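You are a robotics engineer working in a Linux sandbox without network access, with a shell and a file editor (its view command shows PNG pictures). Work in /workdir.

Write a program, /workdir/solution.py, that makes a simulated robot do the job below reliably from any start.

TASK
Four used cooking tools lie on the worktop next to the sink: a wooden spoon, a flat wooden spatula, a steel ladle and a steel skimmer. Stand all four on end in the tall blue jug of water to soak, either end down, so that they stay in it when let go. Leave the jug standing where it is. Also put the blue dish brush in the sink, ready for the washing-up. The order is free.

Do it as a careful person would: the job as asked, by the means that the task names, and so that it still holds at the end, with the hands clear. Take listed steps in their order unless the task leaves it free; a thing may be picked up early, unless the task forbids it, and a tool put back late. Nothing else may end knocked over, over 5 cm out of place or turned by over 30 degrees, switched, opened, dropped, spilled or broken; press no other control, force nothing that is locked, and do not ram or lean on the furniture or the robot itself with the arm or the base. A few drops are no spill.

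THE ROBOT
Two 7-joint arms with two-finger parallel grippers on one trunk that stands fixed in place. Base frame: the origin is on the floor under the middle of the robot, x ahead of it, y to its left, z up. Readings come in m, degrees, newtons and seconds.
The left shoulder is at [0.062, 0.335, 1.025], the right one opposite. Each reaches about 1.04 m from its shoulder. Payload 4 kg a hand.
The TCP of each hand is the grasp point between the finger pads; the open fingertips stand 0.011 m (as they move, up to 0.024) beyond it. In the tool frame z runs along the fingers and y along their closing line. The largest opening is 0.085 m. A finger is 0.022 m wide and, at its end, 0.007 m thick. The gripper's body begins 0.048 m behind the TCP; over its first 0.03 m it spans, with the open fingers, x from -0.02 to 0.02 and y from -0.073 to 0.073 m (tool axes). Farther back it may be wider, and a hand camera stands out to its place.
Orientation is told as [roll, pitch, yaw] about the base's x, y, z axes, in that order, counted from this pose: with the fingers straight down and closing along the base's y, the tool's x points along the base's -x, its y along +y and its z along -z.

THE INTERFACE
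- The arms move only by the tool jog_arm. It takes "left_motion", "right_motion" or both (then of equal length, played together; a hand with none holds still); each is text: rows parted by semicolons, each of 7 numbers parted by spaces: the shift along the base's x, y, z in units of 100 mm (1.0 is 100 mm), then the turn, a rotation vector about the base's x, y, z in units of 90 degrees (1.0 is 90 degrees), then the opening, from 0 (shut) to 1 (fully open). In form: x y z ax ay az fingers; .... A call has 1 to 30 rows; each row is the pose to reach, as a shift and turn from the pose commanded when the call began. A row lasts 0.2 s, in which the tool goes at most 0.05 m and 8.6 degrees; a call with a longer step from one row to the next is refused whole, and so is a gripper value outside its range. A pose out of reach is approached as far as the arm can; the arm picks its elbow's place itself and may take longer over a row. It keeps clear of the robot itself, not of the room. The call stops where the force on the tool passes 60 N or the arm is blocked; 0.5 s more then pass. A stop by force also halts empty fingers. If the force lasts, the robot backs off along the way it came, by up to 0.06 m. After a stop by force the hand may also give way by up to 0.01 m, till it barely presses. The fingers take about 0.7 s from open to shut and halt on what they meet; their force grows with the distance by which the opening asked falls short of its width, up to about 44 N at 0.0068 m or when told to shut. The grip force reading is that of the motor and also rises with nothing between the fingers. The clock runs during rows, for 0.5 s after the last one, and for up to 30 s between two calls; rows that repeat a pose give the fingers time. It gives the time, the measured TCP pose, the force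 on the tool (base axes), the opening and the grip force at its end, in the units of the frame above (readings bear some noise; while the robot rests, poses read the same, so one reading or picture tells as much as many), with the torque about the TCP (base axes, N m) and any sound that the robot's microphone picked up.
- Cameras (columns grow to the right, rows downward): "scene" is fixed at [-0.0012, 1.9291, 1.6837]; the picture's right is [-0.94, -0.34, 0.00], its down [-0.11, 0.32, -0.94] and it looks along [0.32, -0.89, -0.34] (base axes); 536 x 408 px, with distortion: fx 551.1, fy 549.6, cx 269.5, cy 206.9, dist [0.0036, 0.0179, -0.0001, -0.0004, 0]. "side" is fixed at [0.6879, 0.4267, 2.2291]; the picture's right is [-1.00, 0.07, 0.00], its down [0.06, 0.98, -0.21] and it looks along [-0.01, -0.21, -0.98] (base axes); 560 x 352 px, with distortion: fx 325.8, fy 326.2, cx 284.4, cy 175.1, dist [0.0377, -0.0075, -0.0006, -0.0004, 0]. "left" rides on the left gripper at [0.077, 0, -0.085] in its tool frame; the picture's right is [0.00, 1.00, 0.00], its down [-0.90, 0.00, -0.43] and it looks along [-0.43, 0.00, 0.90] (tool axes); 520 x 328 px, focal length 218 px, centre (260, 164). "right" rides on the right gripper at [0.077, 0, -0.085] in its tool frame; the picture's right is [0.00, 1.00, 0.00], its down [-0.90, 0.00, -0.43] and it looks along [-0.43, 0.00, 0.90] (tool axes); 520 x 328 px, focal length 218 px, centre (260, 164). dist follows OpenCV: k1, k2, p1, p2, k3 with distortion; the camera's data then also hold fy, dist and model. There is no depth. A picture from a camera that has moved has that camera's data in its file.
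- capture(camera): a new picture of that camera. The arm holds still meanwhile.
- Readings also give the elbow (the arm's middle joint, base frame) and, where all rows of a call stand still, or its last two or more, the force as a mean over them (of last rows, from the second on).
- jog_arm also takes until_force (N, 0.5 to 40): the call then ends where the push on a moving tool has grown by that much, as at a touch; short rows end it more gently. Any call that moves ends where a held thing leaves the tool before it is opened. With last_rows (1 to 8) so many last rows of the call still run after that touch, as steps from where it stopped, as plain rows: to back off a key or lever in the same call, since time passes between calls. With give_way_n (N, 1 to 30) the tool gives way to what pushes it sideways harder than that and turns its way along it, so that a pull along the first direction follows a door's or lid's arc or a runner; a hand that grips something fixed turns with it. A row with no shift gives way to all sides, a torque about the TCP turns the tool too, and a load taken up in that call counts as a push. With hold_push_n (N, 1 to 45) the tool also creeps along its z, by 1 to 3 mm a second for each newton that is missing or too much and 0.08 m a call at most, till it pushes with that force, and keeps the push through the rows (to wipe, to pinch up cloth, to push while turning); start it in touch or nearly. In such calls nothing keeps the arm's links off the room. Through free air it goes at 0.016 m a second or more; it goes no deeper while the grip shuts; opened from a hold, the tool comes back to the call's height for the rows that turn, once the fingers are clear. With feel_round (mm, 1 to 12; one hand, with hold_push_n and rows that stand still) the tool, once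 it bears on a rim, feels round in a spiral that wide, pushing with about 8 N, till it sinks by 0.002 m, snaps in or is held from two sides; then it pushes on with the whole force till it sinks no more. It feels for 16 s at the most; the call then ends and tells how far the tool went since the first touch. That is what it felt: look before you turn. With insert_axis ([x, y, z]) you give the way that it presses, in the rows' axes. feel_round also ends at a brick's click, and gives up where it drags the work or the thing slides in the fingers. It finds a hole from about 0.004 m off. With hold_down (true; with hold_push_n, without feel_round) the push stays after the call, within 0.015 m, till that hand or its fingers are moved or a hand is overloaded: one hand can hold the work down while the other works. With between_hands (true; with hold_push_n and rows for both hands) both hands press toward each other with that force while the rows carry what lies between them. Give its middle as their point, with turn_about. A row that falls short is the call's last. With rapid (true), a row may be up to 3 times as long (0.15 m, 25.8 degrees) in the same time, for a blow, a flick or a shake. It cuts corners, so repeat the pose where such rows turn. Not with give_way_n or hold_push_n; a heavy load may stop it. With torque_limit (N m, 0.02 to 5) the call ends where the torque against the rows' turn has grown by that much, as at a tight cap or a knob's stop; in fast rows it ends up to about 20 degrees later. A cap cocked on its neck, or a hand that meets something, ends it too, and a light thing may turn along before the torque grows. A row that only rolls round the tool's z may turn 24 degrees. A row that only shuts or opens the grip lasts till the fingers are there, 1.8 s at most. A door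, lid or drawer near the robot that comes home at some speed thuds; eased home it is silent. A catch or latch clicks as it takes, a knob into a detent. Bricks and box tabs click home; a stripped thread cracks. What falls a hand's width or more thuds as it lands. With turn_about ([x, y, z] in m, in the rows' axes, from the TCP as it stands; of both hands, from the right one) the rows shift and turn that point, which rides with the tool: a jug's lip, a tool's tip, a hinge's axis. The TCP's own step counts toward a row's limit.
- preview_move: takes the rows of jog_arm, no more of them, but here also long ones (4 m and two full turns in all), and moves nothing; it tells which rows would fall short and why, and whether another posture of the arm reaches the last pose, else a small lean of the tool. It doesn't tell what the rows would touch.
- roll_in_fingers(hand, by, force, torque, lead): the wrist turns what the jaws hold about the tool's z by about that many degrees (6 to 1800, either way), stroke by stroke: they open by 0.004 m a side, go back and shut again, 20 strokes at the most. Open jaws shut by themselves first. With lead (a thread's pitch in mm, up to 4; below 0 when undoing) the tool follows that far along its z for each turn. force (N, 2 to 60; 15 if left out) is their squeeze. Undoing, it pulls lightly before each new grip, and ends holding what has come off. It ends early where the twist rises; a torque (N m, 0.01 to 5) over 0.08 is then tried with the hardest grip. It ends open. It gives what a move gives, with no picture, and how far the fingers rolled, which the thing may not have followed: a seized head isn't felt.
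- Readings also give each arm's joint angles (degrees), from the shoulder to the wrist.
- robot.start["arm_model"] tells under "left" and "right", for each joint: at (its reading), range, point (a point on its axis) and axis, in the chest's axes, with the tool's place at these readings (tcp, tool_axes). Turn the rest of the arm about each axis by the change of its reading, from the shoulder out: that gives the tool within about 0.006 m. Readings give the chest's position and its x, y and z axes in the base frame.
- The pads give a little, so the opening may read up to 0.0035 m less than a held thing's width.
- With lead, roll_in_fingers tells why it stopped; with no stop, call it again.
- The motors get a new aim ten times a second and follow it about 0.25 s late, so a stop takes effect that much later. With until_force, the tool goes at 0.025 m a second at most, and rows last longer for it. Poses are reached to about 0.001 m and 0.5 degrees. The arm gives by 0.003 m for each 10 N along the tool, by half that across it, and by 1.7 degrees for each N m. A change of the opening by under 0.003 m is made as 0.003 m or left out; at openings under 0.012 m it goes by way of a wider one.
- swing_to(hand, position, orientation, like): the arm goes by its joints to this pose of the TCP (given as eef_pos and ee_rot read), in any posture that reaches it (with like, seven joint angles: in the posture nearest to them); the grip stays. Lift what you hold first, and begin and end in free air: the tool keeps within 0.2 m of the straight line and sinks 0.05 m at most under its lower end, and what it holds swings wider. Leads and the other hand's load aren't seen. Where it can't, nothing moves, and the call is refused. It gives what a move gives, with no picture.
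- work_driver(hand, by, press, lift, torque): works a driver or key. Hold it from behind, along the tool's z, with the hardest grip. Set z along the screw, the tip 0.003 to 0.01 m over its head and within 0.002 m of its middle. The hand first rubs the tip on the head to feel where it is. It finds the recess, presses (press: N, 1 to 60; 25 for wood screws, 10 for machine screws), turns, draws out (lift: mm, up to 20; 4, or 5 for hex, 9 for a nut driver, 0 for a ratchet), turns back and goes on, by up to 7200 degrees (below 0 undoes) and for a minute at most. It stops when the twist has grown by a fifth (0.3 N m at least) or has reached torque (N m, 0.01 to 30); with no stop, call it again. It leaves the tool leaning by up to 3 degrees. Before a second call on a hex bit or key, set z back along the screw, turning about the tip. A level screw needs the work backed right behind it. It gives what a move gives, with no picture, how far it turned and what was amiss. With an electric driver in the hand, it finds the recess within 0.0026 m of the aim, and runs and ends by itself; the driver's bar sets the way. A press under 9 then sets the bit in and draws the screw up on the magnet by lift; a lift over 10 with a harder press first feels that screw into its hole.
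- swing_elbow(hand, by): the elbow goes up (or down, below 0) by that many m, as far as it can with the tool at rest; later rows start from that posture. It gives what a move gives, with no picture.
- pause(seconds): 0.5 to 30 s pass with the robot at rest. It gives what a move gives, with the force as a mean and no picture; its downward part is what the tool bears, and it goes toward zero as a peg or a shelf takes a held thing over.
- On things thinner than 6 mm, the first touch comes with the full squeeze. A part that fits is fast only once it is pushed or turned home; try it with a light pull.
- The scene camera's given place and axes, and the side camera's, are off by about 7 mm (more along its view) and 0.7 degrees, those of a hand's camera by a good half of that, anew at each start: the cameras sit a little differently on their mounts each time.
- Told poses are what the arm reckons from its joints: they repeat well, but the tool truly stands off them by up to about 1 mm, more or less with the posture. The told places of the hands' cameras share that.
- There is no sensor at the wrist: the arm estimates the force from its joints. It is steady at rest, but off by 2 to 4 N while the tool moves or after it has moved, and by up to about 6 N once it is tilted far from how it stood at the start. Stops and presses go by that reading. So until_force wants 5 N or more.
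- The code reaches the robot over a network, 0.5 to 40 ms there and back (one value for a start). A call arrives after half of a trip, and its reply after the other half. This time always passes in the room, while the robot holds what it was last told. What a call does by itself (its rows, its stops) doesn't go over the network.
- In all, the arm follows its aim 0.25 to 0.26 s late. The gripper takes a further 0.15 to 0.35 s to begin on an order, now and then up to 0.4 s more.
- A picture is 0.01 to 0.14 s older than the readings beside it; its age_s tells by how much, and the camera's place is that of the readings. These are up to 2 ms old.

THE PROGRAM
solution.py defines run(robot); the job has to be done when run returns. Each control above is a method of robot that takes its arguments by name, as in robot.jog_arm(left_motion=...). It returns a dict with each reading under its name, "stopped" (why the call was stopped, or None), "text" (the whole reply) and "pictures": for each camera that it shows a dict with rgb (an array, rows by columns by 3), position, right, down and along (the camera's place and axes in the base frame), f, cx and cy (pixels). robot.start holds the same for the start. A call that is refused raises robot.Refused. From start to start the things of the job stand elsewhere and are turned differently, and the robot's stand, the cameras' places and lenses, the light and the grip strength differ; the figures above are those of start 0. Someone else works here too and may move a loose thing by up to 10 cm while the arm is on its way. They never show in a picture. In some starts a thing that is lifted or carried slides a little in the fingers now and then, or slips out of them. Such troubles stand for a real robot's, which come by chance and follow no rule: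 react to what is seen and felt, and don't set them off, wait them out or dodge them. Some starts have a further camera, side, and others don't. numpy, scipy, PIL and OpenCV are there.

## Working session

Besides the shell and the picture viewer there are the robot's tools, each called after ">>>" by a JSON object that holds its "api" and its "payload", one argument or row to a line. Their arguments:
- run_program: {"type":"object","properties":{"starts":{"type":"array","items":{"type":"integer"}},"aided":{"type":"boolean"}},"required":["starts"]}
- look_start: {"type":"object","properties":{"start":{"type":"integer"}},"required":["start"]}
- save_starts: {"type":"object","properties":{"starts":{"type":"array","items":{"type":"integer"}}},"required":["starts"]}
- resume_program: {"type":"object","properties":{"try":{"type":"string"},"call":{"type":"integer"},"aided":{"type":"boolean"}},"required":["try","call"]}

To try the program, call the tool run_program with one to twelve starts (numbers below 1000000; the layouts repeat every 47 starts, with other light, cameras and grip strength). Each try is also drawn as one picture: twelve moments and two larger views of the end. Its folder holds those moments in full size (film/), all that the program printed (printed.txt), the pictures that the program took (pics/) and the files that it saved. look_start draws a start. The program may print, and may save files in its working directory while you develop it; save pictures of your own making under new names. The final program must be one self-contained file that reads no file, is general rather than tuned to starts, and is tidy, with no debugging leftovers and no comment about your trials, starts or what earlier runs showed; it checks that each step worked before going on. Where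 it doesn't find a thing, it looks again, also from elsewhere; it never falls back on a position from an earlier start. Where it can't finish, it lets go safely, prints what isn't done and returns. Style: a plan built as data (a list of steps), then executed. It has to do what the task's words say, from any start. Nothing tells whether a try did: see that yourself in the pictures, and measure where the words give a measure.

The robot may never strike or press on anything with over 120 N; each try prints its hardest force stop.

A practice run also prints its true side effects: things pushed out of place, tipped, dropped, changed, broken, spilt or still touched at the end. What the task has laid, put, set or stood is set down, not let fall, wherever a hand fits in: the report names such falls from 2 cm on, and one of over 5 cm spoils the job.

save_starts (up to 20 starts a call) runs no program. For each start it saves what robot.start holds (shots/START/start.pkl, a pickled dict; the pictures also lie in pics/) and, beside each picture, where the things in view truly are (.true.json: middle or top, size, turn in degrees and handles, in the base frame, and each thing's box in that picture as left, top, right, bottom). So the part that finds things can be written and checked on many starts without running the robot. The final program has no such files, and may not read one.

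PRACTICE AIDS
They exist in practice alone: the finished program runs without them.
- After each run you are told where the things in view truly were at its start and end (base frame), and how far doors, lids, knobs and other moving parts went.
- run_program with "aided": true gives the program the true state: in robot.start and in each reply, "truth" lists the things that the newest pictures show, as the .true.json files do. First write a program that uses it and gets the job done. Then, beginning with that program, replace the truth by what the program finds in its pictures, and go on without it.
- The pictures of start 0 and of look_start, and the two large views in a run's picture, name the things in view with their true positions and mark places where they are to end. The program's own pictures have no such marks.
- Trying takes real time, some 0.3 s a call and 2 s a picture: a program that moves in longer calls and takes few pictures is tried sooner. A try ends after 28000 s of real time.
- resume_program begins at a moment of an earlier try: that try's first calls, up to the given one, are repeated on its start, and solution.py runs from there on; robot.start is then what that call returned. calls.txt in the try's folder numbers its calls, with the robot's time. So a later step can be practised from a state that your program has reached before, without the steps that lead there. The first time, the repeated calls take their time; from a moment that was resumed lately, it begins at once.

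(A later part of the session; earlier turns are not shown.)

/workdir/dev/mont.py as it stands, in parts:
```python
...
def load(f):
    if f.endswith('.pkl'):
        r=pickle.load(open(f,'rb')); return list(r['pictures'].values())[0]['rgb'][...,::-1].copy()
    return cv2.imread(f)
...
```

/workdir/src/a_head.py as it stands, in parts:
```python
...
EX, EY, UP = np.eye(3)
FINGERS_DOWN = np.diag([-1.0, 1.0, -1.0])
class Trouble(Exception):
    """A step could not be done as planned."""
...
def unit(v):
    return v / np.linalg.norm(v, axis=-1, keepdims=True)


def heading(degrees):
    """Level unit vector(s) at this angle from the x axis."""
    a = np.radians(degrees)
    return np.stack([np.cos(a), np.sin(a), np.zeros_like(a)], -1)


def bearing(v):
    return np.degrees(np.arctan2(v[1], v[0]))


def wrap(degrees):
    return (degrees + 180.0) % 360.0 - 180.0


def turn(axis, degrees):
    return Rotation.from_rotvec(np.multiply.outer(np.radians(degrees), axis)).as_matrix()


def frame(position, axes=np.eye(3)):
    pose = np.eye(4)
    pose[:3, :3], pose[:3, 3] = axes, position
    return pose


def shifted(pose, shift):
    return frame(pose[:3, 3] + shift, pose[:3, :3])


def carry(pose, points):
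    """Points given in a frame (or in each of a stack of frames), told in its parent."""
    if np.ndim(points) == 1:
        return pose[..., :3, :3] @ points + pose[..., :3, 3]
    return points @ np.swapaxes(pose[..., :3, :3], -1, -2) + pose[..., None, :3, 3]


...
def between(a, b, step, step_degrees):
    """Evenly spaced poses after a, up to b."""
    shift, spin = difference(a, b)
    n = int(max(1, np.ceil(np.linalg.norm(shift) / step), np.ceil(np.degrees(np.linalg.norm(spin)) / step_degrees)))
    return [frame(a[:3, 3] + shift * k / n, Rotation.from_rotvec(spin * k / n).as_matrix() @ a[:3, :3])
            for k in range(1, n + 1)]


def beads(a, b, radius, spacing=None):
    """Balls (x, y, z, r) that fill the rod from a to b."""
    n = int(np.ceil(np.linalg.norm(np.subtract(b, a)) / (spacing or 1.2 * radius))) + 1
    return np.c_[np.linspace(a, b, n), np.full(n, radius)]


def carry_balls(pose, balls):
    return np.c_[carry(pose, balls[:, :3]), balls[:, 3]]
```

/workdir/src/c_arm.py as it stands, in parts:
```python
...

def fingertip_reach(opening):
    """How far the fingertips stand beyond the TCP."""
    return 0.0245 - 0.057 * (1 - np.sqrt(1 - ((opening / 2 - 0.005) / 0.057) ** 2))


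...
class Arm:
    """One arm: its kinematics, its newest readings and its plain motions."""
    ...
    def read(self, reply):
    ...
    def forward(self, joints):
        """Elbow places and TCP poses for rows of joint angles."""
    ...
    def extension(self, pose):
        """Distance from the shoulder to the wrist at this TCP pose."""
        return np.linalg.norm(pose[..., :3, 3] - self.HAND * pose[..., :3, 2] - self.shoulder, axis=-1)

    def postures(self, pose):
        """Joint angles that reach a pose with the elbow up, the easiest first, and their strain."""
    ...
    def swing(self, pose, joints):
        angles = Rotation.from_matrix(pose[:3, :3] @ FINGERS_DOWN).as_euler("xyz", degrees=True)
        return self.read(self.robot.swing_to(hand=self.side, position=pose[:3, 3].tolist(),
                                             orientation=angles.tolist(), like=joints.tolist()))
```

View /workdir/pics/m.png

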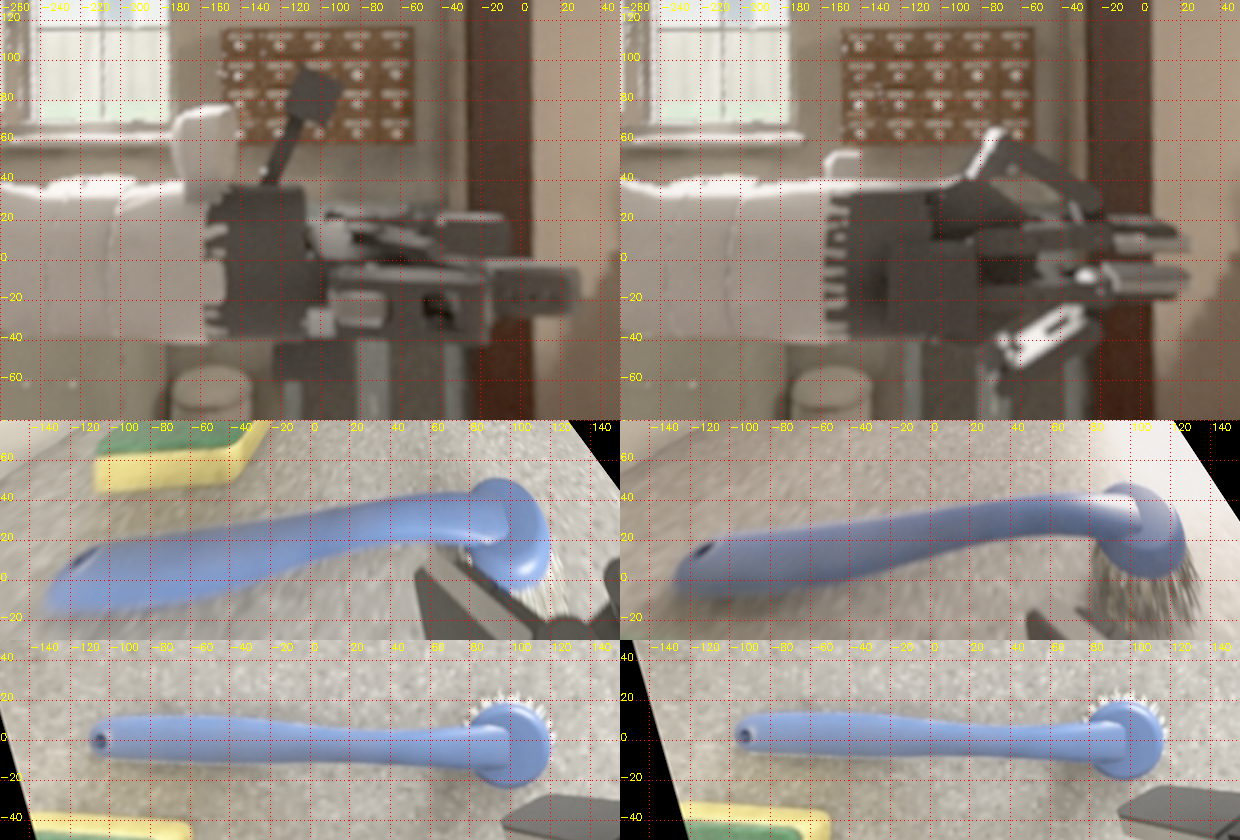

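```bash
cd /workdir; cat > src/b_shapes.py <<'E'

# ---------------------------------------------------------------- shapes of the things and of the room

WORKTOP = 0.9
SINK_FLOOR = 0.73
JUG_FLOOR, JUG_RIM, JUG_INNER, JUG_OUTER = 0.009, 0.19, 0.043, 0.048
LOOP, LOOP_WIDTH = 0.032, 0.024


@dataclass(frozen=True)
class Utensil:
    """A flat tool. Its frame lies at the end of its hanging loop, x toward its head, z across its flat."""
    name: str
    wooden: bool
    length: float
    neck: float
    handle_width: float
    head_width: float
    head_thickness: float
    square: bool = False

    @property
    def rest(self):
        """Height of its middle plane when it lies on a table."""
        return self.head_thickness / 2

    def spine(self, s):
        return np.array([s, 0.0, 0.0])

    def half_width(self, s):
        """Half of the head's width at s."""
        t = (2 * s - self.length - self.neck) / (self.length - self.neck)
        return self.head_width / 2 * (np.abs(t) <= 1 if self.square else np.sqrt(np.clip(1 - t * t, 0, 1)))

    @property
    def balls(self):
        r = max(0.006, 0.8 * self.rest)
        parts = [beads([0.004, 0, 0], [self.neck, 0, 0], 0.005, 0.009), beads([0.016, -0.008, 0], [0.016, 0.008, 0], 0.004, 0.02)]
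        for s in np.linspace(self.neck + r, self.length - r, 6):
            y = max(self.half_width(s) - r, 0)
            parts.append(beads([s, -y, 0], [s, y, 0], r, 0.016))
        return np.vstack(parts)


@dataclass(frozen=True)
class Brush:
    """The dish brush. Its frame lies on the table under its tail, x toward its head."""
    name: str
    length: float = 0.25
    handle_width: float = 0.022
    rest: float = 0.0
    STATIONS = (0.005, 0.02, 0.06, 0.105, 0.125, 0.165, 0.195, 0.225)
    HEIGHTS = (0.007, 0.008, 0.013, 0.018, 0.022, 0.030, 0.032, 0.028)
    HALF_WIDTHS = (0.007, 0.012, 0.0135, 0.011, 0.010, 0.009, 0.009, 0.010)

    def spine(self, s):
        return np.array([s, 0 * s, np.interp(s, self.STATIONS, self.HEIGHTS)]).T

    @property
    def balls(self):
        s = np.linspace(0.01, 0.2, 14)
        return np.vstack([np.c_[self.spine(s), np.interp(s, self.STATIONS, self.HALF_WIDTHS)], [0.225, 0, 0.022, 0.025]])


SPATULA = Utensil("wooden spatula", True, 0.320, 0.232, 0.012, 0.056, 0.004, square=True)
SPOON = Utensil("wooden spoon", True, 0.310, 0.230, 0.013, 0.050, 0.010)
LADLE = Utensil("ladle", False, 0.318, 0.242, 0.012, 0.076, 0.026)
SKIMMER = Utensil("skimmer", False, 0.338, 0.242, 0.012, 0.096, 0.004)
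BRUSH = Brush("dish brush")

# The kitchen's frame lies on the floor under the middle of the sink, x toward the wall.
FRONT_EDGE, WALL, END_EDGE = -0.307, 0.353, -1.005
SINK_HALF = (0.173, 0.218)
FURNITURE = np.array([
    [[FRONT_EDGE, END_EDGE, 0], [WALL, -SINK_HALF[1], WORKTOP]],
    [[FRONT_EDGE, SINK_HALF[1], 0], [WALL, 2, WORKTOP]],
    [[FRONT_EDGE, -0.3, 0], [-SINK_HALF[0], 0.3, WORKTOP + 0.003]],
    [[SINK_HALF[0], -0.3, 0], [WALL, 0.3, WORKTOP + 0.003]],
    [[FRONT_EDGE, -0.3, 0], [WALL, 0.3, SINK_FLOOR]],
    [[WALL, -2, 0], [1, 2, 3]],
    [[0.02, -0.025, 1.11], [0.27, 0.025, 1.28]],      # tap spout
    [[0.19, -0.11, 0.9], [0.29, 0.05, 1.15]],         # tap body and lever
    [[0.285, -0.765, 1.155], [WALL, -0.675, 1.25]],   # pan that hangs on the wall
    [[0.315, -0.735, 1.25], [WALL, -0.705, 1.45]],    # its handle
    [[0.28, -0.96, 1.44], [WALL, -0.25, 1.55]],       # hook rail
    [[0.15, -1.05, 1.6], [WALL, 0.3, 2.0]],           # shelf
    [[0.0, 0.25, 1.4], [WALL, 2, 2.2]],               # wall cupboard
    [[-0.25, 0.33, 0.9], [WALL, 2, 1.3]],             # things beyond the sink
])
TRUNK = np.array([[[-0.12, -0.43, 0.0], [0.15, 0.43, 0.76]], [[-0.14, -0.05, 0.7], [0.02, 0.05, 1.7]],
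                  [[-0.14, -0.1, 1.45], [0.1, 0.1, 1.75]]])
JUG_FITTINGS = np.vstack([beads([0.09, 0, 0.06], [0.09, 0, 0.16], 0.01), beads([0.05, 0, 0.165], [0.08, 0, 0.165], 0.01),
                          beads([0.05, 0, 0.05], [0.08, 0, 0.055], 0.01), [-0.055, 0, 0.183, 0.007]])

E
cat > src/d_world.py <<'E'

# ---------------------------------------------------------------- what is where, and what is in the way

def finger_balls(opening):
    tip = fingertip_reach(opening)
    return np.array([[x, side * (opening / 2 + 0.004), tip - back, 0.005]
                     for side in (1, -1) for x in (0.006, -0.006) for back in (0.005, 0.017, 0.029)])


def hand_balls(opening):
    tip = fingertip_reach(opening)
    links = [[0, side * y, z, r] for side in (1, -1)
             for y, z, r in ((opening / 2 + 0.011, tip - 0.05, 0.016), (0.022 + 0.42 * opening, -0.047, 0.019),
                             (0.042 + 0.13 * opening, -0.072, 0.02), (0, -0.06, 0.021))]
    cameras = [[0.082, 0.01, -0.103, 0.02], [0.082, -0.01, -0.103, 0.02], [0.055, 0, -0.12, 0.015],
               [0.055, 0.025, -0.16, 0.026], [0.055, -0.025, -0.16, 0.026]]
    return np.vstack([links, cameras, [0, 0, -0.095, 0.034], beads([0, 0, -0.13], [0, 0, -0.31], 0.046)])


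def link_balls(arm, elbows, poses):
    """Balls round the upper arm and the forearm, for each of a stack of postures."""
    wrists = poses[:, :3, 3] - arm.HAND * poses[:, :3, 2]
    t = np.linspace(0, 1, 6)[None, :, None]
    centres = np.concatenate([arm.shoulder + (0.3 + 0.7 * t) * (elbows - arm.shoulder)[:, None],
                              elbows[:, None] + t * (wrists - elbows)[:, None]], 1)
    return np.concatenate([centres, np.full((*centres.shape[:2], 1), 0.06)], -1)


def ride(poses, balls):
    """Balls that ride on each of a stack of poses."""
    radii = np.broadcast_to(balls[:, 3:], (len(poses), len(balls), 1))
    return np.concatenate([carry(poses, balls[:, :3]), radii], -1)


def gap_to_boxes(points, radii, boxes):
    out = np.maximum(boxes[:, 0] - points[..., None, :], points[..., None, :] - boxes[:, 1])
    distance = np.linalg.norm(np.maximum(out, 0), axis=-1) + np.minimum(out.max(-1), 0)
    return (distance.min(-1) - radii).min(-1)


def gap_to_balls(balls, others):
    if not len(others):
        return np.full(len(balls), 1.0)
    points = balls[..., :3]
    square = (points ** 2).sum(-1)[..., None] + (others[:, :3] ** 2).sum(-1) - 2 * points @ others[:, :3].T
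    return (np.sqrt(np.maximum(square, 0)) - others[:, 3] - balls[..., 3:]).min((-1, -2))


class World:
    """The places of the room and its things. Gaps are told for stacks of balls, one value for each stack row."""

    def __init__(self):
        self.kitchen = None
        self.jug = None
        self.lying = {}
        self.soaking = {}
        self.clutter = np.zeros((0, 4))

    def local(self, points):
        return carry(np.linalg.inv(self.kitchen), points)

    def furniture_gap(self, balls):
        return gap_to_boxes(self.local(balls[..., :3]), balls[..., 3], FURNITURE)

    def jug_gap(self, balls):
        if self.jug is None:
            return np.full(len(balls), 1.0)
        offset = balls[..., :3] - self.jug[:3, 3]
        section = np.stack([np.hypot(offset[..., 0], offset[..., 1]), offset[..., 2]], -1)
        wall = gap_to_boxes(section, balls[..., 3], np.array([[[JUG_INNER, 0], [JUG_OUTER, JUG_RIM]]]))
        return np.minimum(wall, gap_to_balls(balls, carry_balls(self.jug, JUG_FITTINGS)))

    def balls_of(self, places, but=None):
        return np.vstack([np.zeros((0, 4))] + [carry_balls(pose, thing.balls) for thing, pose in places.items() if thing != but])

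    def soaking_gap(self, balls):
        return gap_to_balls(balls, self.balls_of(self.soaking))

    def lying_gap(self, balls, but=None):
        return gap_to_balls(balls, np.vstack([self.clutter, self.balls_of(self.lying, but)]))

    def loose_gap(self, balls, but=None):
        return np.minimum.reduce([self.jug_gap(balls), self.soaking_gap(balls), self.lying_gap(balls, but)])

    def gap(self, balls, but=None):
        return np.minimum(self.furniture_gap(balls), self.loose_gap(balls, but))

    def over_worktop(self, points, margin):
        """Whether points lie over the bare worktop beside the sink, by this margin."""
        x, y = np.moveaxis(self.local(points), -1, 0)[:2]
        return (x > FRONT_EDGE + margin) & (x < WALL - margin) & (y > END_EDGE + margin) & (y < -0.27 - margin)

E
cat > src/e_plan.py <<'E'

# ---------------------------------------------------------------- planning

@dataclass
class Grasp:
    arm: Arm
    thing: object
    pose: np.ndarray      # the TCP as the fingers shut
    hold: np.ndarray      # the thing in the hand's frame
    opening: float
    floor_gap: float      # the lowest fingertip corner over the worktop
    way: tuple            # station, flip, pitch, roll, skew
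    cost: float


def make_grasp(arm, thing, place, way):
    """The grasp at a station along the handle, with the hand pitched along it, rolled about it and skewed across it."""
    station, flip, pitch, roll, skew = way
    line = unit(place[:3, 0] * [1, 1, 0])
    x = turn(UP, skew) @ line * flip
    axes = np.c_[x, np.cross(x, UP), -UP] @ turn(EX, roll) @ turn(EY, pitch)
    contact = carry(place, thing.spine(station))
    width = thing.handle_width
    slack = 0.026 if thing is BRUSH else 0.02
    opening = min(0.085, (width + 0.022 * abs(np.sin(np.radians(skew)))) / np.cos(np.radians(skew)) + slack)
    shut = fingertip_reach(width)
    droop = max(0.011 * abs(axes[2, 0]) + (w / 2 + 0.007) * abs(axes[2, 1]) + (shut - fingertip_reach(w)) * axes[2, 2]
                for w in np.linspace(width, opening, 4))
    room = contact[2] - WORKTOP - droop
    bite = min(0.014 if thing is BRUSH else 0.008, (room - 0.0008) / -axes[2, 2])
    pose = frame(contact + axes[:, 2] * (bite - shut), axes)
    aligned = frame(contact) @ frame([0, 0, 0], turn(UP, skew)) @ frame(-contact) @ place
    if thing is BRUSH:
        cost = (abs(station - 0.14) / 0.05) ** 2 + (pitch / 35) ** 2 + (roll / 15) ** 2 + (skew / 20) ** 2
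        cost += 4 * max(0.0, 1 - bite / 0.008) + 100 * (bite < 0.002)
    else:
        lever = 0.4 if thing.rest > 0.01 else 1.0
        cost = abs(station - thing.neck + 0.017) / 0.05 + (lever * pitch / 10) ** 2 + (lever * roll / 6) ** 2 + (skew / 12) ** 2
    return Grasp(arm, thing, pose, np.linalg.inv(pose) @ aligned, opening, room + bite * axes[2, 2], way, cost + 0.2 * (flip < 0))


def back_off(pose, distance):
    return shifted(pose, -distance * pose[:3, 2])


def lifted(arm, pose, height):
    """A pose higher up, drawn toward the shoulder as far as the arm's length demands."""
    inward = unit((arm.shoulder - pose[:3, 3]) * [1, 1, 0])
    for pull in np.arange(0.0, 0.2, 0.005):
        result = shifted(pose, height * UP + pull * inward)
        if arm.extension(result) < min(arm.STRETCH - 0.003, max(arm.extension(pose), 0.715)):
            break
    return result


class Planner:
    """Chooses grasps, places and ways that the arms reach and that keep clear of the room."""

    def __init__(self, world, arms):
        self.world, self.arms = world, arms

    def posture(self, arm, poses, near=None):
        """Joint angles for the first pose from which the arm can go through all the poses, or None."""
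        joints, cost = arm.postures(poses[0])
        if near is not None and len(joints):
            cost = cost + (((joints - near) / 150) ** 2).sum(1)
        now, alive = joints, np.ones(len(joints), bool)
        for pose in poses[1:]:
            options, strain = arm.postures(pose)
            if not len(options) or not len(joints):
                return None
            jump = np.abs(now[:, None] - options).max(-1)
            pick = (jump + 10 * strain).argmin(1)
            alive &= jump[np.arange(len(now)), pick] < 75
            now, cost = options[pick], cost + strain[pick] / len(poses)
        for i in [i for i in np.argsort(cost) if alive[i]][:8]:
            if self.world.gap(link_balls(arm, *arm.forward(np.array([joints[i], now[i]])))).min() > 0.03:
                return joints[i]
        return None

    def hand_gap(self, poses, opening, but=None):
        """The least gap of the hand; its fingertips may come down to the furniture."""
        poses = np.array(poses)
        return min(self.world.gap(ride(poses, hand_balls(opening)), but).min(),
                   self.world.loose_gap(ride(poses, finger_balls(opening)), but).min() + 0.004)

    def grasp_is_free(self, grasp):
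        arm, pose = grasp.arm, grasp.pose
        if arm.extension(pose) > arm.STRETCH - 0.005:
            return False
        poses = [lifted(arm, pose, 0.05), lifted(arm, pose, 0.025), pose]
        if self.hand_gap(poses, grasp.opening, grasp.thing) < 0.006:
            return False
        own = carry_balls(pose @ grasp.hold, grasp.thing.balls)
        if gap_to_balls(ride(pose[None], hand_balls(grasp.opening)), own)[0] < 0.003:
            return False
        if grasp.way[4] and not self.may_swivel(grasp):
            return False
        return self.posture(arm, poses) is not None

    def may_swivel(self, grasp):
        """Whether the thing has room to turn into line as the fingers shut on it askew."""
        sweep = between(self.world.lying[grasp.thing], grasp.pose @ grasp.hold, 1.0, 8.0)
        balls = ride(np.array([shifted(pose, 0.02 * UP) for pose in sweep]), grasp.thing.balls)
        return self.world.gap(balls, grasp.thing).min() > 0.003

    def grasps(self, thing, place, ways, limit):
        """The free grasps among the ways, the soundest first."""
        options = [make_grasp(arm, thing, place, way) for way in ways for arm in self.arms]
        options = [g for g in options if g.cost < limit and g.arm.extension(g.pose) < g.arm.STRETCH]
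        for grasp in options:
            grasp.cost += 30 * max(0.0, grasp.arm.extension(grasp.pose) - 0.7)
        return (g for g in sorted(options, key=lambda g: g.cost) if self.grasp_is_free(g))

    # -- ways through the air

    def body_gap(self, arm, joints, load):
        """Gaps of the arm, its hand and its load from everything, for rows of joint angles."""
        elbows, poses = arm.forward(joints)
        riders = np.vstack([hand_balls(arm.width), finger_balls(arm.width)[::3], load])
        balls = np.concatenate([ride(poses, riders), link_balls(arm, elbows, poses)], 1)
        other = next(a for a in self.arms if a is not arm)
        robot = np.vstack([link_balls(other, *other.forward(other.joints[None]))[0], carry_balls(other.pose, hand_balls(other.width)),
                           beads(other.shoulder, other.shoulder - 0.28 * UP, 0.06)])
        column = beads(arm.shoulder + 0.05 * UP, arm.shoulder - 0.28 * UP, 0.06)
        return np.minimum.reduce([self.world.gap(balls), gap_to_boxes(balls[..., :3], balls[..., 3], TRUNK),
                                  gap_to_balls(balls, robot), gap_to_balls(balls[:, :len(riders)], column)])

    def route(self, arm, goal, load):
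        """Postures between which straight joint moves lead clear of everything to the goal, or None."""
        start = arm.joints
        at_ends = self.body_gap(arm, np.array([start, goal]), load)

        def clear(corners):
            path = np.vstack([np.linspace(a, b, int(np.abs(b - a).max() / 4) + 2) for a, b in zip(corners, corners[1:])])
            from_ends = np.abs(path[:, None] - [start, goal]).max(-1)
            wanted = np.minimum(0.035, (at_ends - 0.004 + 0.0006 * from_ends).min(1))
            if len(load) and not self.over_furniture(arm.forward(path)[1][:, :3, 3]):
                return False
            return all((self.body_gap(arm, path[k::4], load) > wanted[k::4]).all() for k in range(min(4, len(path))))

        if clear([start, goal]):
            return [goal]
        random = np.random.default_rng(0)
        for spread in np.repeat([8, 15, 25, 40], 40):
            shares = np.sort(random.uniform(0, 1, random.integers(1, 3)))
            detour = random.normal(0, spread, 7) * [0.6, 0.6, 0.4, 0.8, 0.5, 1, 0.5] - spread * np.eye(7)[1]
            vias = np.clip(start + np.outer(shares, goal - start) + detour, arm.limits[:, 0] + 12, arm.limits[:, 1] - 5)
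            if clear([start, *vias, goal]):
                return [*vias, goal]
        return None

    def over_furniture(self, points):
        """Whether a load on this path stays over the worktop or the sink, as far as its ends do."""
        x, y = self.world.local(points).T[:2]
        inside = np.minimum(x - FRONT_EDGE, y - END_EDGE)
        return inside.min() > min(0.05, inside[0] - 0.02, inside[-1] - 0.02)

    def vantage(self, arm, target, distance, axes, load, column=0.0):
        """A pose near these axes from which the hand's camera sees the target, and its posture."""
        sideways = unit(np.cross(target - arm.shoulder, UP))
        sight = unit(CAMERA_AXES @ [column, -0.15, 1.0])
        for tilt, farther in itertools.product((0, 10, 20, 30, 40, 50), (0.0, 0.05, 0.1)):
            leaning = turn(sideways, tilt) @ axes
            pose = frame(target - leaning @ (CAMERA_PLACE + (distance + farther) * sight), leaning)
            joints = self.posture(arm, [pose], arm.joints)
            if joints is not None and self.body_gap(arm, joints[None], load)[0] > 0.03:
                return pose, joints
        return None

    # -- into the jug

    def insertion(self, arm, thing, hold, quick=False):
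        """TCP poses that lower a tool, loop first, into the jug and lean it on the rim; None if there are none."""
        floor = self.world.jug[:3, 3] + JUG_FLOOR * UP
        away = bearing(floor - arm.shoulder)
        if np.linalg.norm((floor - arm.shoulder)[:2]) > 1.06:
            return None
        taken = [bearing(pose[:3, 0]) for pose in self.world.soaking.values()]
        face = -np.sign(hold[2, 2])
        from_hand = np.linalg.inv(hold)
        options = []
        for side, approach, lean, tip_in in itertools.product(range(-100, 101, 20), range(-45, 46, 15), (21, 17, 12, 7), (0, 7, 14)):
            if abs(side - approach) > 75:
                continue
            toward, back = heading(away + side), -heading(away + approach) * face
            upright = np.c_[UP, np.cross(back, UP), back]
            tilts = [turn(np.cross(heading(away), UP), tip_in), turn(np.cross(heading(away), UP), tip_in / 3),
                     turn(np.cross(UP, toward), 3), turn(np.cross(UP, toward), lean)]
            tips = [floor - 0.008 * toward + (JUG_RIM + 0.015) * UP, floor - 0.02 * toward + 0.09 * UP,
                    floor - 0.028 * toward, floor - 0.028 * toward]
            poses = np.array([frame(tip, tilt @ upright) @ from_hand for tip, tilt in zip(tips, tilts)])
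            stretch = arm.extension(poses).max()
            if stretch < arm.STRETCH - 0.004:
                crowding = sum(max(0.0, 1 - abs(wrap(away + side - other)) / 45) for other in taken)
                cost = ((abs(side) - 20) / 60) ** 2 + (approach / 60) ** 2 + ((side - approach) / 90) ** 2 + 3 * crowding
                options.append((cost + ((21 - lean) / 8) ** 2 + tip_in / 20 + 20 * max(0.0, stretch - 0.71), poses))
        best, least = None, np.inf
        for cost, poses in sorted(options, key=lambda option: option[0]):
            if cost >= least or (quick and best is not None):
                break
            cost += self.insertion_risk(thing, hold, poses)
            if cost < least and self.posture(arm, poses) is not None:
                best, least = poses, cost
        return best

    def insertion_risk(self, thing, hold, poses):
        """A cost for passing near the jug, the wall and the tools that already stand in it."""
        world = self.world
        path = np.array([poses[0]] + [p for a, b in zip(poses, poses[1:]) for p in between(a, b, 0.025, 7.0)])
        hand = ride(np.array([*path, back_off(poses[-1], 0.04)]), np.vstack([hand_balls(0.03), finger_balls(0.02)]))
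        tool = ride(path @ hold, thing.balls)
        firm = min(world.jug_gap(hand).min() - 0.003, world.jug_gap(tool).min() + 0.003,
                   world.furniture_gap(hand).min() - 0.01, world.furniture_gap(tool[:, 8:]).min() - 0.006)
        if firm < 0:
            return np.inf
        nearness = [max(0.0, 1 - firm / 0.008), max(0.0, 1 - world.soaking_gap(hand).min() / 0.015),
                    max(0.0, 1 - world.soaking_gap(tool[:-2]).min() / 0.008), max(0.0, -world.soaking_gap(tool[-2:]).min() / 0.008)]
        return np.dot([1.0, 2.0, 1.0, 0.5], np.square(nearness))

    # -- into the sink, or onto the worktop

    def sink_placement(self, arm, hold):
        """TCP poses over the sink and on its floor that lay the brush down; None if there are none."""
        options = []
        for x, y, yaw, tilt in itertools.product(np.linspace(-0.1, 0.1, 7), np.linspace(-0.13, 0.13, 7), range(0, 360, 15), (0, 7, -7, 14, -14)):
            ends = np.abs([x, y]) + np.abs(heading(float(yaw))[:2]) * BRUSH.length / 2
            spare = (np.array(SINK_HALF) - 0.045 - ends).min()
            if spare > 0:
                rise = abs(np.sin(np.radians(tilt))) * BRUSH.length / 2
                place = self.world.kitchen @ frame([x, y, SINK_FLOOR + rise], turn(UP, yaw) @ turn(EY, tilt)) @ frame([-BRUSH.length / 2, 0, 0])
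                pose = place @ np.linalg.inv(hold)
                if arm.extension(pose) < arm.STRETCH - 0.005:
                    askew = wrap(bearing(pose[:3, 0] + pose[:3, 2] * [1, 1, 0]) - bearing(pose[:3, 3] - arm.shoulder))
                    options.append((abs(tilt) / 5 + (askew / 120) ** 2 - 10 * min(spare, 0.03) + 30 * max(0.0, arm.extension(pose) - 0.7), pose))
        for _, pose in sorted(options, key=lambda option: option[0]):
            if self.hand_gap([pose], 0.05) < 0.012:
                continue
            poses = [lifted(arm, pose, height) for height in (0.22, 0.15, 0.08, 0.03)] + [pose]
            if (self.hand_gap(poses[:-1], 0.05) > 0.02 and self.world.gap(ride(np.array(poses[:-1]) @ hold, BRUSH.balls)).min() > 0.02
                    and self.posture(arm, poses) is not None):
                return np.array(poses)
        return None

    def final_move(self, thing, place, limit):
        """The soundest grasp from which the thing can go straight to its goal, or None."""
        if thing is BRUSH:
            ways = itertools.product((0.11, 0.14, 0.165), (1, -1), range(0, 51, 10), range(-24, 25, 8), (0, 15, -15))
        else:
            ways = itertools.product([thing.neck - 0.017], [1], range(-15, 16, 5), range(-12, 13, 4), [0])
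        failures = dict.fromkeys(self.arms, 0)
        for grasp in self.grasps(thing, place, ways, limit):
            if failures[grasp.arm] < 5:
                if (self.sink_placement(grasp.arm, grasp.hold) if thing is BRUSH
                        else self.insertion(grasp.arm, thing, grasp.hold, quick=True)) is not None:
                    return grasp
                failures[grasp.arm] += 1
        return None

    def relay_grasps(self, thing):
        stations = (0.05, 0.08, 0.11, 0.14, 0.165) if thing is BRUSH else (0.055, 0.1, 0.15, 0.19, thing.neck - 0.017)
        rolls = range(-24, 25, 8) if thing.rest != 0.002 else (0, 5, -5)
        ways = itertools.product(stations, (1, -1), range(0, 56, 5 if thing is BRUSH else 10), rolls, range(-60, 61, 15))
        return self.grasps(thing, self.world.lying[thing], ways, 60)

    def relay_place(self, grasp):
        """The TCP pose at which this grasp can lay the thing down handily for the final move, or None."""
        world, thing, arm = self.world, grasp.thing, grasp.arm
        takers = self.arms if thing is BRUSH else [min(self.arms, key=lambda a: np.linalg.norm(a.shoulder - world.jug[:3, 3]))]
        held = grasp.pose @ grasp.hold
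        middle = carry(held, thing.spine(thing.length / 2)) * [1, 1, 0]
        options = []
        for x, y, yaw in itertools.product(np.arange(-0.22, 0.2, 0.04), np.arange(-0.9, -0.3, 0.04), range(-120, 121, 20)):
            spot = carry(world.kitchen, np.array([x, y, 0]))
            move = frame(spot, turn(UP, yaw)) @ frame(-middle)
            pose, place = move @ grasp.pose, move @ held
            neck = carry(place, thing.spine(0.14 if thing is BRUSH else thing.neck))
            distance = min(np.linalg.norm((neck - a.shoulder)[:2]) for a in takers)
            if arm.extension(pose) < arm.STRETCH - 0.01 and world.over_worktop(carry(place, thing.balls[:, :3]), 0.035).all():
                options.append((np.linalg.norm(spot - middle) + abs(yaw) / 300 + 4 * max(0.0, distance - 0.64), pose, place))
        tried = 0
        for _, pose, place in sorted(options, key=lambda option: option[0]):
            balls = carry_balls(place, thing.balls)[None]
            poses = [lifted(arm, pose, 0.05), pose]
            if (world.lying_gap(balls, thing)[0] > 0.025 and world.jug_gap(balls)[0] > 0.05
                    and self.hand_gap(poses, grasp.opening, thing) > 0.006 and self.posture(arm, poses) is not None):
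                if self.final_move(thing, place, 1.5) is not None:
                    return pose
                tried += 1
                if tried > 12:
                    break
        return None

    def next_move(self, thing):
        """A grasp, and the pose at which to lay the thing down again if it cannot yet go to its goal."""
        grasp = self.final_move(thing, self.world.lying[thing], 5.0 if thing is BRUSH else 1.5)
        if grasp is not None:
            return grasp, None
        for grasp in itertools.islice(self.relay_grasps(thing), 12):
            pose = self.relay_place(grasp)
            if pose is not None:
                return grasp, pose
        raise Trouble("no way to take the %s" % thing.name)

E
python3 - <<'E'
import re
p='/workdir/src/c_arm.py'; s=open(p).read()
s=s.replace('''def fingertip_reach''','''CAMERA_PLACE = np.array([0.077, 0.0, -0.085])
CAMERA_AXES = np.array([[0.0, -0.902, -0.431], [1.0, 0.0, 0.0], [0.0, -0.431, 0.902]])


def fingertip_reach''',1)
s=s.replace('''        angles = Rotation.from_matrix(pose[:3, :3] @ FINGERS_DOWN).as_euler("xyz", degrees=True)
''','''        m = pose[:3, :3] @ FINGERS_DOWN
        yaw = np.degrees(np.arctan2(m[1, 0], m[0, 0]))
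        m = turn(UP, -yaw) @ m
        angles = [np.degrees(np.arctan2(-m[1, 2], m[1, 1])), np.degrees(np.arctan2(-m[2, 0], m[0, 0])), yaw]
''').replace('orientation=angles.tolist()','orientation=[float(a) for a in angles]')
open(p,'w').write(s)
E
cat > dev/truth.py <<'E'
import json, glob, pickle
def truth_of(i):
    T={}
    for f in glob.glob(f'/workdir/shots/{i}/pics/*.true.json'):
        for t in json.load(open(f))['things']: T[t['name']]=t
    return T
E
cat > dev/tconv.py <<'E'

THINGS = {t.name: t for t in (SPATULA, SPOON, LADLE, SKIMMER, BRUSH)}
def true_pose(t):
    n=t['name']
    if n=='sink bowl inside': return frame([*t['top'][:2],0],turn(UP,t['yaw']+90))
    if n=='enamel jug': return frame([*t['centre'][:2],t['foot_top_z'][0]],turn(UP,t['yaw']))@frame([-0.025,0,0])
    if n=='dish brush': return frame([*t['centre'][:2],t['centre'][2]-0.02],turn(UP,t['yaw']))@frame([-0.125,0,0])
    th=THINGS[n]
    R=turn(UP,t['yaw']+90)@turn(EY,-(t['tilt']-90))
    return frame(t['centre'],R)@frame([-th.length/2,0,0])
E
cat > dev/plantest.py <<'E'
import sys,time; sys.path.insert(0,'/workdir/dev')
from truth import *
for f in ('src/a_head.py','src/b_shapes.py','src/c_arm.py','src/d_world.py','src/e_plan.py','dev/tconv.py'): exec(open('/workdir/'+f).read())
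np.set_printoptions(precision=3,suppress=True,linewidth=200)
class F: pass
for i in map(int,sys.argv[1:]):
    r=F(); r.start=pickle.load(open(f'/workdir/shots/{i}/start.pkl','rb')); T=truth_of(i)
    arms=[Arm(r,'left'),Arm(r,'right')]; w=World(); w.kitchen=true_pose(T['sink bowl inside']); w.jug=true_pose(T['enamel jug'])
    w.lying={th:true_pose(T[n]) for n,th in THINGS.items()}; P=Planner(w,arms)
    out=[]; t0=time.time()
    for th in (BRUSH,SPATULA,LADLE,SKIMMER,SPOON):
        s=th.name.split()[-1]+':'
        try:
            for k in range(3):
                g,pose=P.next_move(th); s+=' %s(%.2f %d p%d r%d s%d c%.1f)'%(g.arm.side[0],*g.way,g.cost)
                if pose is None: break
                w.lying[th]=pose@g.hold; s+='>'
            del w.lying[th]
            if th is not BRUSH:
                ps=P.insertion(g.arm,th,g.hold); fin=ps[-1]@g.hold; d=heading(bearing(fin[:3,0]))
                s+=' [a%d g%d l%d r%.1f]'%(wrap(bearing(d)-bearing(w.jug[:3,3]-g.arm.shoulder)),wrap(bearing(ps[2][:3,2])-bearing(w.jug[:3,3]-g.arm.shoulder)),round(np.degrees(np.arccos(fin[2,0]))),P.insertion_risk(th,g.hold,ps))
                w.soaking[th]=frame(w.jug[:3,3]+JUG_FLOOR*UP-0.036*d,turn(np.cross(UP,d),23)@np.c_[UP,np.cross(-d,UP),-d])
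        except Trouble as e: s+=' FAIL'; w.lying.pop(th,None)
        out.append(s)
    print(i,'r=%.2f'%min(np.linalg.norm((w.jug[:3,3]-a.shoulder)[:2]) for a in arms),'%.0fs'%(time.time()-t0),' | '.join(out),flush=True)
E
export OMP_NUM_THREADS=1; (python3 dev/plantest.py $(seq 0 14) > /tmp/p1 2>&1 &  python3 dev/plantest.py $(seq 15 29) > /tmp/p2 2>&1; wait); cat /tmp/p1 /tmp/p2 | sed 's/ 1 p0 r0 s0 c0.0//g'
```

```text
0 r=0.98 1s brush: l(0.14 -1 p20 r-16 s-15 c2.3) | spatula: l(0.22) [a-20 g0 l7 r0.0] | ladle: r(0.22) [a60 g0 l12 r0.1] | skimmer: l(0.22) [a60 g0 l7 r0.3] | spoon: l(0.21) [a-60 g0 l7 r2.2]
1 r=0.91 4s brush: l(0.14 -1 p40 r-8 s0 c2.0) | spatula: r(0.22) [a-20 g0 l17 r0.0] | ladle: r(0.22) [a40 g14 l17 r0.4] | skimmer: r(0.22) [a-80 g-14 l17 r0.8] | spoon: r(0.21 1 p10 r-4 s0 c1.9) [a20 g-3 l12 r2.5]
2 r=0.91 3s brush: l(0.14 1 p40 r8 s15 c2.8) | spatula: r(0.22) [a-20 g0 l17 r0.0] | ladle: r(0.22) [a40 g14 l17 r0.4] | skimmer: r(0.22) [a-80 g-14 l17 r0.8] | spoon: r(0.21 1 p10 r-4 s0 c1.9) [a20 g-3 l12 r2.5]
3 r=0.87 4s brush: l(0.17 -1 p40 r-8 s0 c2.5) | spatula: r(0.22) [a-20 g0 l17 r0.0] | ladle: r(0.22) [a40 g14 l17 r0.4] | skimmer: r(0.22) [a-80 g-29 l17 r0.8] | spoon: r(0.21 1 p5 r-4 s0 c0.9) [a80 g11 l17 r3.2]
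4 r=0.96 2s brush: l(0.14 -1 p40 r16 s15 c3.6) | spatula: l(0.22) [a-60 g0 l17 r0.0] | ladle: r(0.22) [a20 g-15 l17 r0.8] | skimmer: r(0.22) [a-40 g-14 l12 r0.4] | spoon: l(0.21 1 p-5 r-4 s0 c0.7) [a-40 g-3 l12 r2.5]
5 r=0.82 4s brush: l(0.14) | spatula: l(0.22) [a-20 g0 l17 r0.0] | ladle: l(0.22 1 p10 r4 s0 c0.2) [a40 g19 l17 r0.4] | skimmer: l(0.22) [a-80 g-29 l17 r0.8] | spoon: l(0.21) [a20 g0 l12 r2.5]
6 r=0.82 5s brush: l(0.11 1 p50 r-8 s-15 c3.5) | spatula: r(0.22) [a-20 g0 l17 r0.0] | ladle: r(0.22) [a40 g14 l17 r0.4] | skimmer: r(0.22) [a-80 g-29 l17 r0.8] | spoon: r(0.21 1 p10 r-4 s0 c1.9) [a20 g-3 l12 r2.5]
7 r=0.81 4s brush: l(0.14 1 p20 r0 s0 c0.3) | spatula: l(0.22) [a-20 g0 l17 r0.0] | ladle: l(0.22 1 p10 r8 s0 c0.4) [a40 g23 l17 r0.4] | skimmer: l(0.22) [a-80 g-29 l17 r0.8] | spoon: l(0.21) [a20 g0 l12 r2.5]
8 r=0.87 5s brush: l(0.14 1 p30 r8 s0 c1.0) | spatula: r(0.22) [a-20 g0 l17 r0.0] | ladle: r(0.22) [a40 g14 l17 r0.4] | skimmer: r(0.22) [a-80 g-29 l17 r0.8] | spoon: l(0.21)> r(0.21) [a20 g0 l12 r2.5]
9 r=0.73 4s brush: r(0.14) | spatula: r(0.22) [a-20 g0 l17 r0.0] | ladle: r(0.22) [a40 g14 l17 r0.4] | skimmer: r(0.22) [a-80 g-29 l17 r0.8] | spoon: r(0.21) [a20 g0 l12 r2.5]
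10 r=0.91 3s brush: l(0.14 1 p30 r16 s15 c3.1) | spatula: l(0.22) [a-60 g0 l12 r0.0] | ladle: r(0.22) [a0 g-15 l17 r0.4] | skimmer: r(0.22) [a40 g0 l17 r1.7] | spoon: l(0.21) [a-20 g0 l7 r0.2]
11 r=0.77 5s brush: r(0.14) | spatula: r(0.22) [a20 g0 l17 r0.2] | ladle: r(0.22) [a60 g-15 l17 r1.7] | skimmer: r(0.22) [a-40 g-29 l7 r0.0] | spoon: r(0.21) [a-20 g0 l12 r2.5]
12 r=0.89 2s brush: l(0.14 -1 p30 r0 s0 c0.9) | spatula: l(0.22) [a60 g0 l17 r0.0] | ladle: r(0.22) [a-40 g-14 l17 r0.4] | skimmer: r(0.22) [a80 g29 l17 r0.8] | spoon: l(0.21) [a40 g14 l7 r1.4]
13 r=0.80 4s brush: l(0.14 1 p30 r8 s0 c1.2) | spatula: r(0.22) [a-20 g0 l17 r0.0] | ladle: r(0.22) [a40 g14 l17 r0.4] | skimmer: r(0.22) [a-80 g-29 l17 r0.8] | spoon: r(0.21 1 p10 r-4 s0 c1.9) [a20 g-3 l12 r2.5]
14 r=0.93 2s brush: l(0.14 -1 p40 r8 s15 c2.6) | spatula: l(0.22) [a60 g0 l17 r0.0] | ladle: r(0.22) [a-40 g-14 l17 r0.3] | skimmer: r(0.22) [a80 g14 l17 r0.8] | spoon: l(0.21 1 p0 r-4 s0 c0.4) [a40 g10 l7 r1.6]
15 r=0.88 5s brush: l(0.14 -1 p30 r-8 s-15 c1.8) | spatula: r(0.22) [a-20 g0 l17 r0.0] | ladle: r(0.22) [a40 g14 l17 r0.4] | skimmer: r(0.22) [a-80 g-29 l17 r0.8] | spoon: r(0.21 1 p10 r-4 s0 c1.9) [a20 g-3 l12 r2.5]
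16 r=0.89 5s brush: l(0.17 -1 p50 r16 s15 c4.6) | spatula: r(0.22) [a-20 g0 l17 r0.0] | ladle: r(0.22) [a40 g14 l17 r0.4] | skimmer: r(0.22) [a-80 g-29 l17 r0.8] | spoon: l(0.21 1 p0 r-8 s0 c2.1)> r(0.21) [a20 g0 l12 r2.5]
17 r=0.86 3s brush: l(0.17 -1 p40 r0 s0 c1.8) | spatula: l(0.22) [a-20 g0 l17 r0.0] | ladle: r(0.22) [a20 g0 l17 r0.3] | skimmer: r(0.22) [a60 g14 l17 r1.4] | spoon: l(0.21 1 p0 r0 s0 c0.2) [a20 g14 l12 r1.8]
18 r=0.87 5s brush: l(0.11 1 p50 r-8 s0 c2.7) | spatula: r(0.22) [a-20 g0 l17 r0.0] | ladle: r(0.22) [a40 g14 l17 r0.4] | skimmer: r(0.22) [a-80 g-29 l17 r0.8] | spoon: r(0.21 1 p10 r-4 s0 c1.9) [a20 g-3 l12 r2.5]
19 r=0.88 2s brush: l(0.14 1 p40 r16 s15 c3.4) | spatula: l(0.22) [a60 g0 l17 r0.0] | ladle: r(0.22) [a-40 g-14 l17 r0.4] | skimmer: r(0.22) [a80 g29 l17 r0.8] | spoon: l(0.21 1 p0 r-4 s0 c0.4) [a40 g10 l7 r1.6]
20 r=0.87 2s brush: l(0.14 1 p0 r16 s0 c1.5) | spatula: l(0.22) [a40 g0 l17 r0.0] | ladle: r(0.22) [a60 g29 l17 r0.4] | skimmer: r(0.22) [a-60 g-14 l17 r0.8] | spoon: l(0.21) [a-60 g15 l17 r3.2]
21 r=0.94 2s brush: l(0.14 1 p40 r8 s0 c1.6) | spatula: l(0.22) [a-20 g0 l17 r0.0] | ladle: r(0.22) [a20 g0 l17 r0.3] | skimmer: r(0.22) [a60 g14 l17 r1.4] | spoon: l(0.21 1 p-5 r-4 s0 c0.7) [a20 g10 l12 r1.9]
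22 r=0.87 11s brush: r(0.14 1 p45 r24 s30 c7.1)> l(0.11 1 p40 r0 s0 c1.7) | spatula: r(0.22) [a-20 g0 l17 r0.0] | ladle: r(0.22) [a40 g14 l17 r0.4] | skimmer: r(0.22) [a-80 g-29 l17 r0.8] | spoon: r(0.21 1 p10 r-4 s0 c1.9) [a20 g-3 l12 r2.5]
23 r=0.91 4s brush: l(0.17 -1 p40 r0 s0 c2.0) | spatula: r(0.22 1 p5 r0 s0 c0.3) [a-20 g0 l17 r0.0] | ladle: r(0.22) [a40 g14 l17 r0.4] | skimmer: r(0.22) [a-80 g-14 l17 r0.8] | spoon: l(0.21 1 p0 r0 s0 c0.5)> r(0.21) [a20 g0 l12 r2.5]
24 r=0.80 4s brush: l(0.17 -1 p40 r8 s15 c2.6) | spatula: r(0.22) [a-20 g0 l17 r0.0] | ladle: r(0.22) [a40 g14 l17 r0.4] | skimmer: r(0.22) [a-80 g-29 l17 r0.8] | spoon: r(0.21 1 p5 r-4 s0 c0.9) [a80 g11 l17 r3.2]
25 r=0.81 5s brush: l(0.17 -1 p50 r-8 s0 c2.8) | spatula: r(0.22) [a-20 g0 l17 r0.0] | ladle: r(0.22) [a40 g14 l17 r0.4] | skimmer: r(0.22) [a-80 g-29 l17 r0.8] | spoon: r(0.21 1 p5 r-4 s0 c0.9) [a80 g11 l17 r3.2]
26 r=0.90 8s brush: l(0.11 1 p55 r16 s30 c8.4)> l(0.14 1 p40 r0 s0 c1.3) | spatula: r(0.22) [a-20 g0 l17 r0.0] | ladle: r(0.22) [a40 g14 l17 r0.4] | skimmer: r(0.22) [a-80 g-29 l17 r0.8] | spoon: l(0.21)> r(0.21) [a20 g0 l12 r2.5]
27 r=0.90 3s brush: l(0.11 1 p50 r-8 s0 c3.4) | spatula: l(0.22) [a-40 g0 l17 r0.0] | ladle: r(0.22) [a20 g0 l17 r0.4] | skimmer: r(0.22) [a-20 g-14 l17 r2.2] | spoon: l(0.21 1 p0 r-4 s0 c0.4) [a-80 g-18 l17 r1.7]
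28 r=0.89 5s brush: l(0.11 1 p30 r-8 s0 c1.6) | spatula: r(0.22) [a-20 g0 l17 r0.0] | ladle: r(0.22) [a40 g14 l17 r0.4] | skimmer: r(0.22) [a-80 g-29 l17 r0.8] | spoon: l(0.21)> r(0.21) [a20 g0 l12 r2.5]
29 r=0.83 4s brush: l(0.17 -1 p20 r8 s0 c1.1) | spatula: r(0.22) [a-20 g0 l17 r0.0] | ladle: r(0.22) [a40 g14 l17 r0.4] | skimmer: r(0.22) [a-80 g-29 l17 r0.8] | spoon: r(0.21 1 p10 r-4 s0 c1.9) [a20 g-3 l12 r2.5]
```

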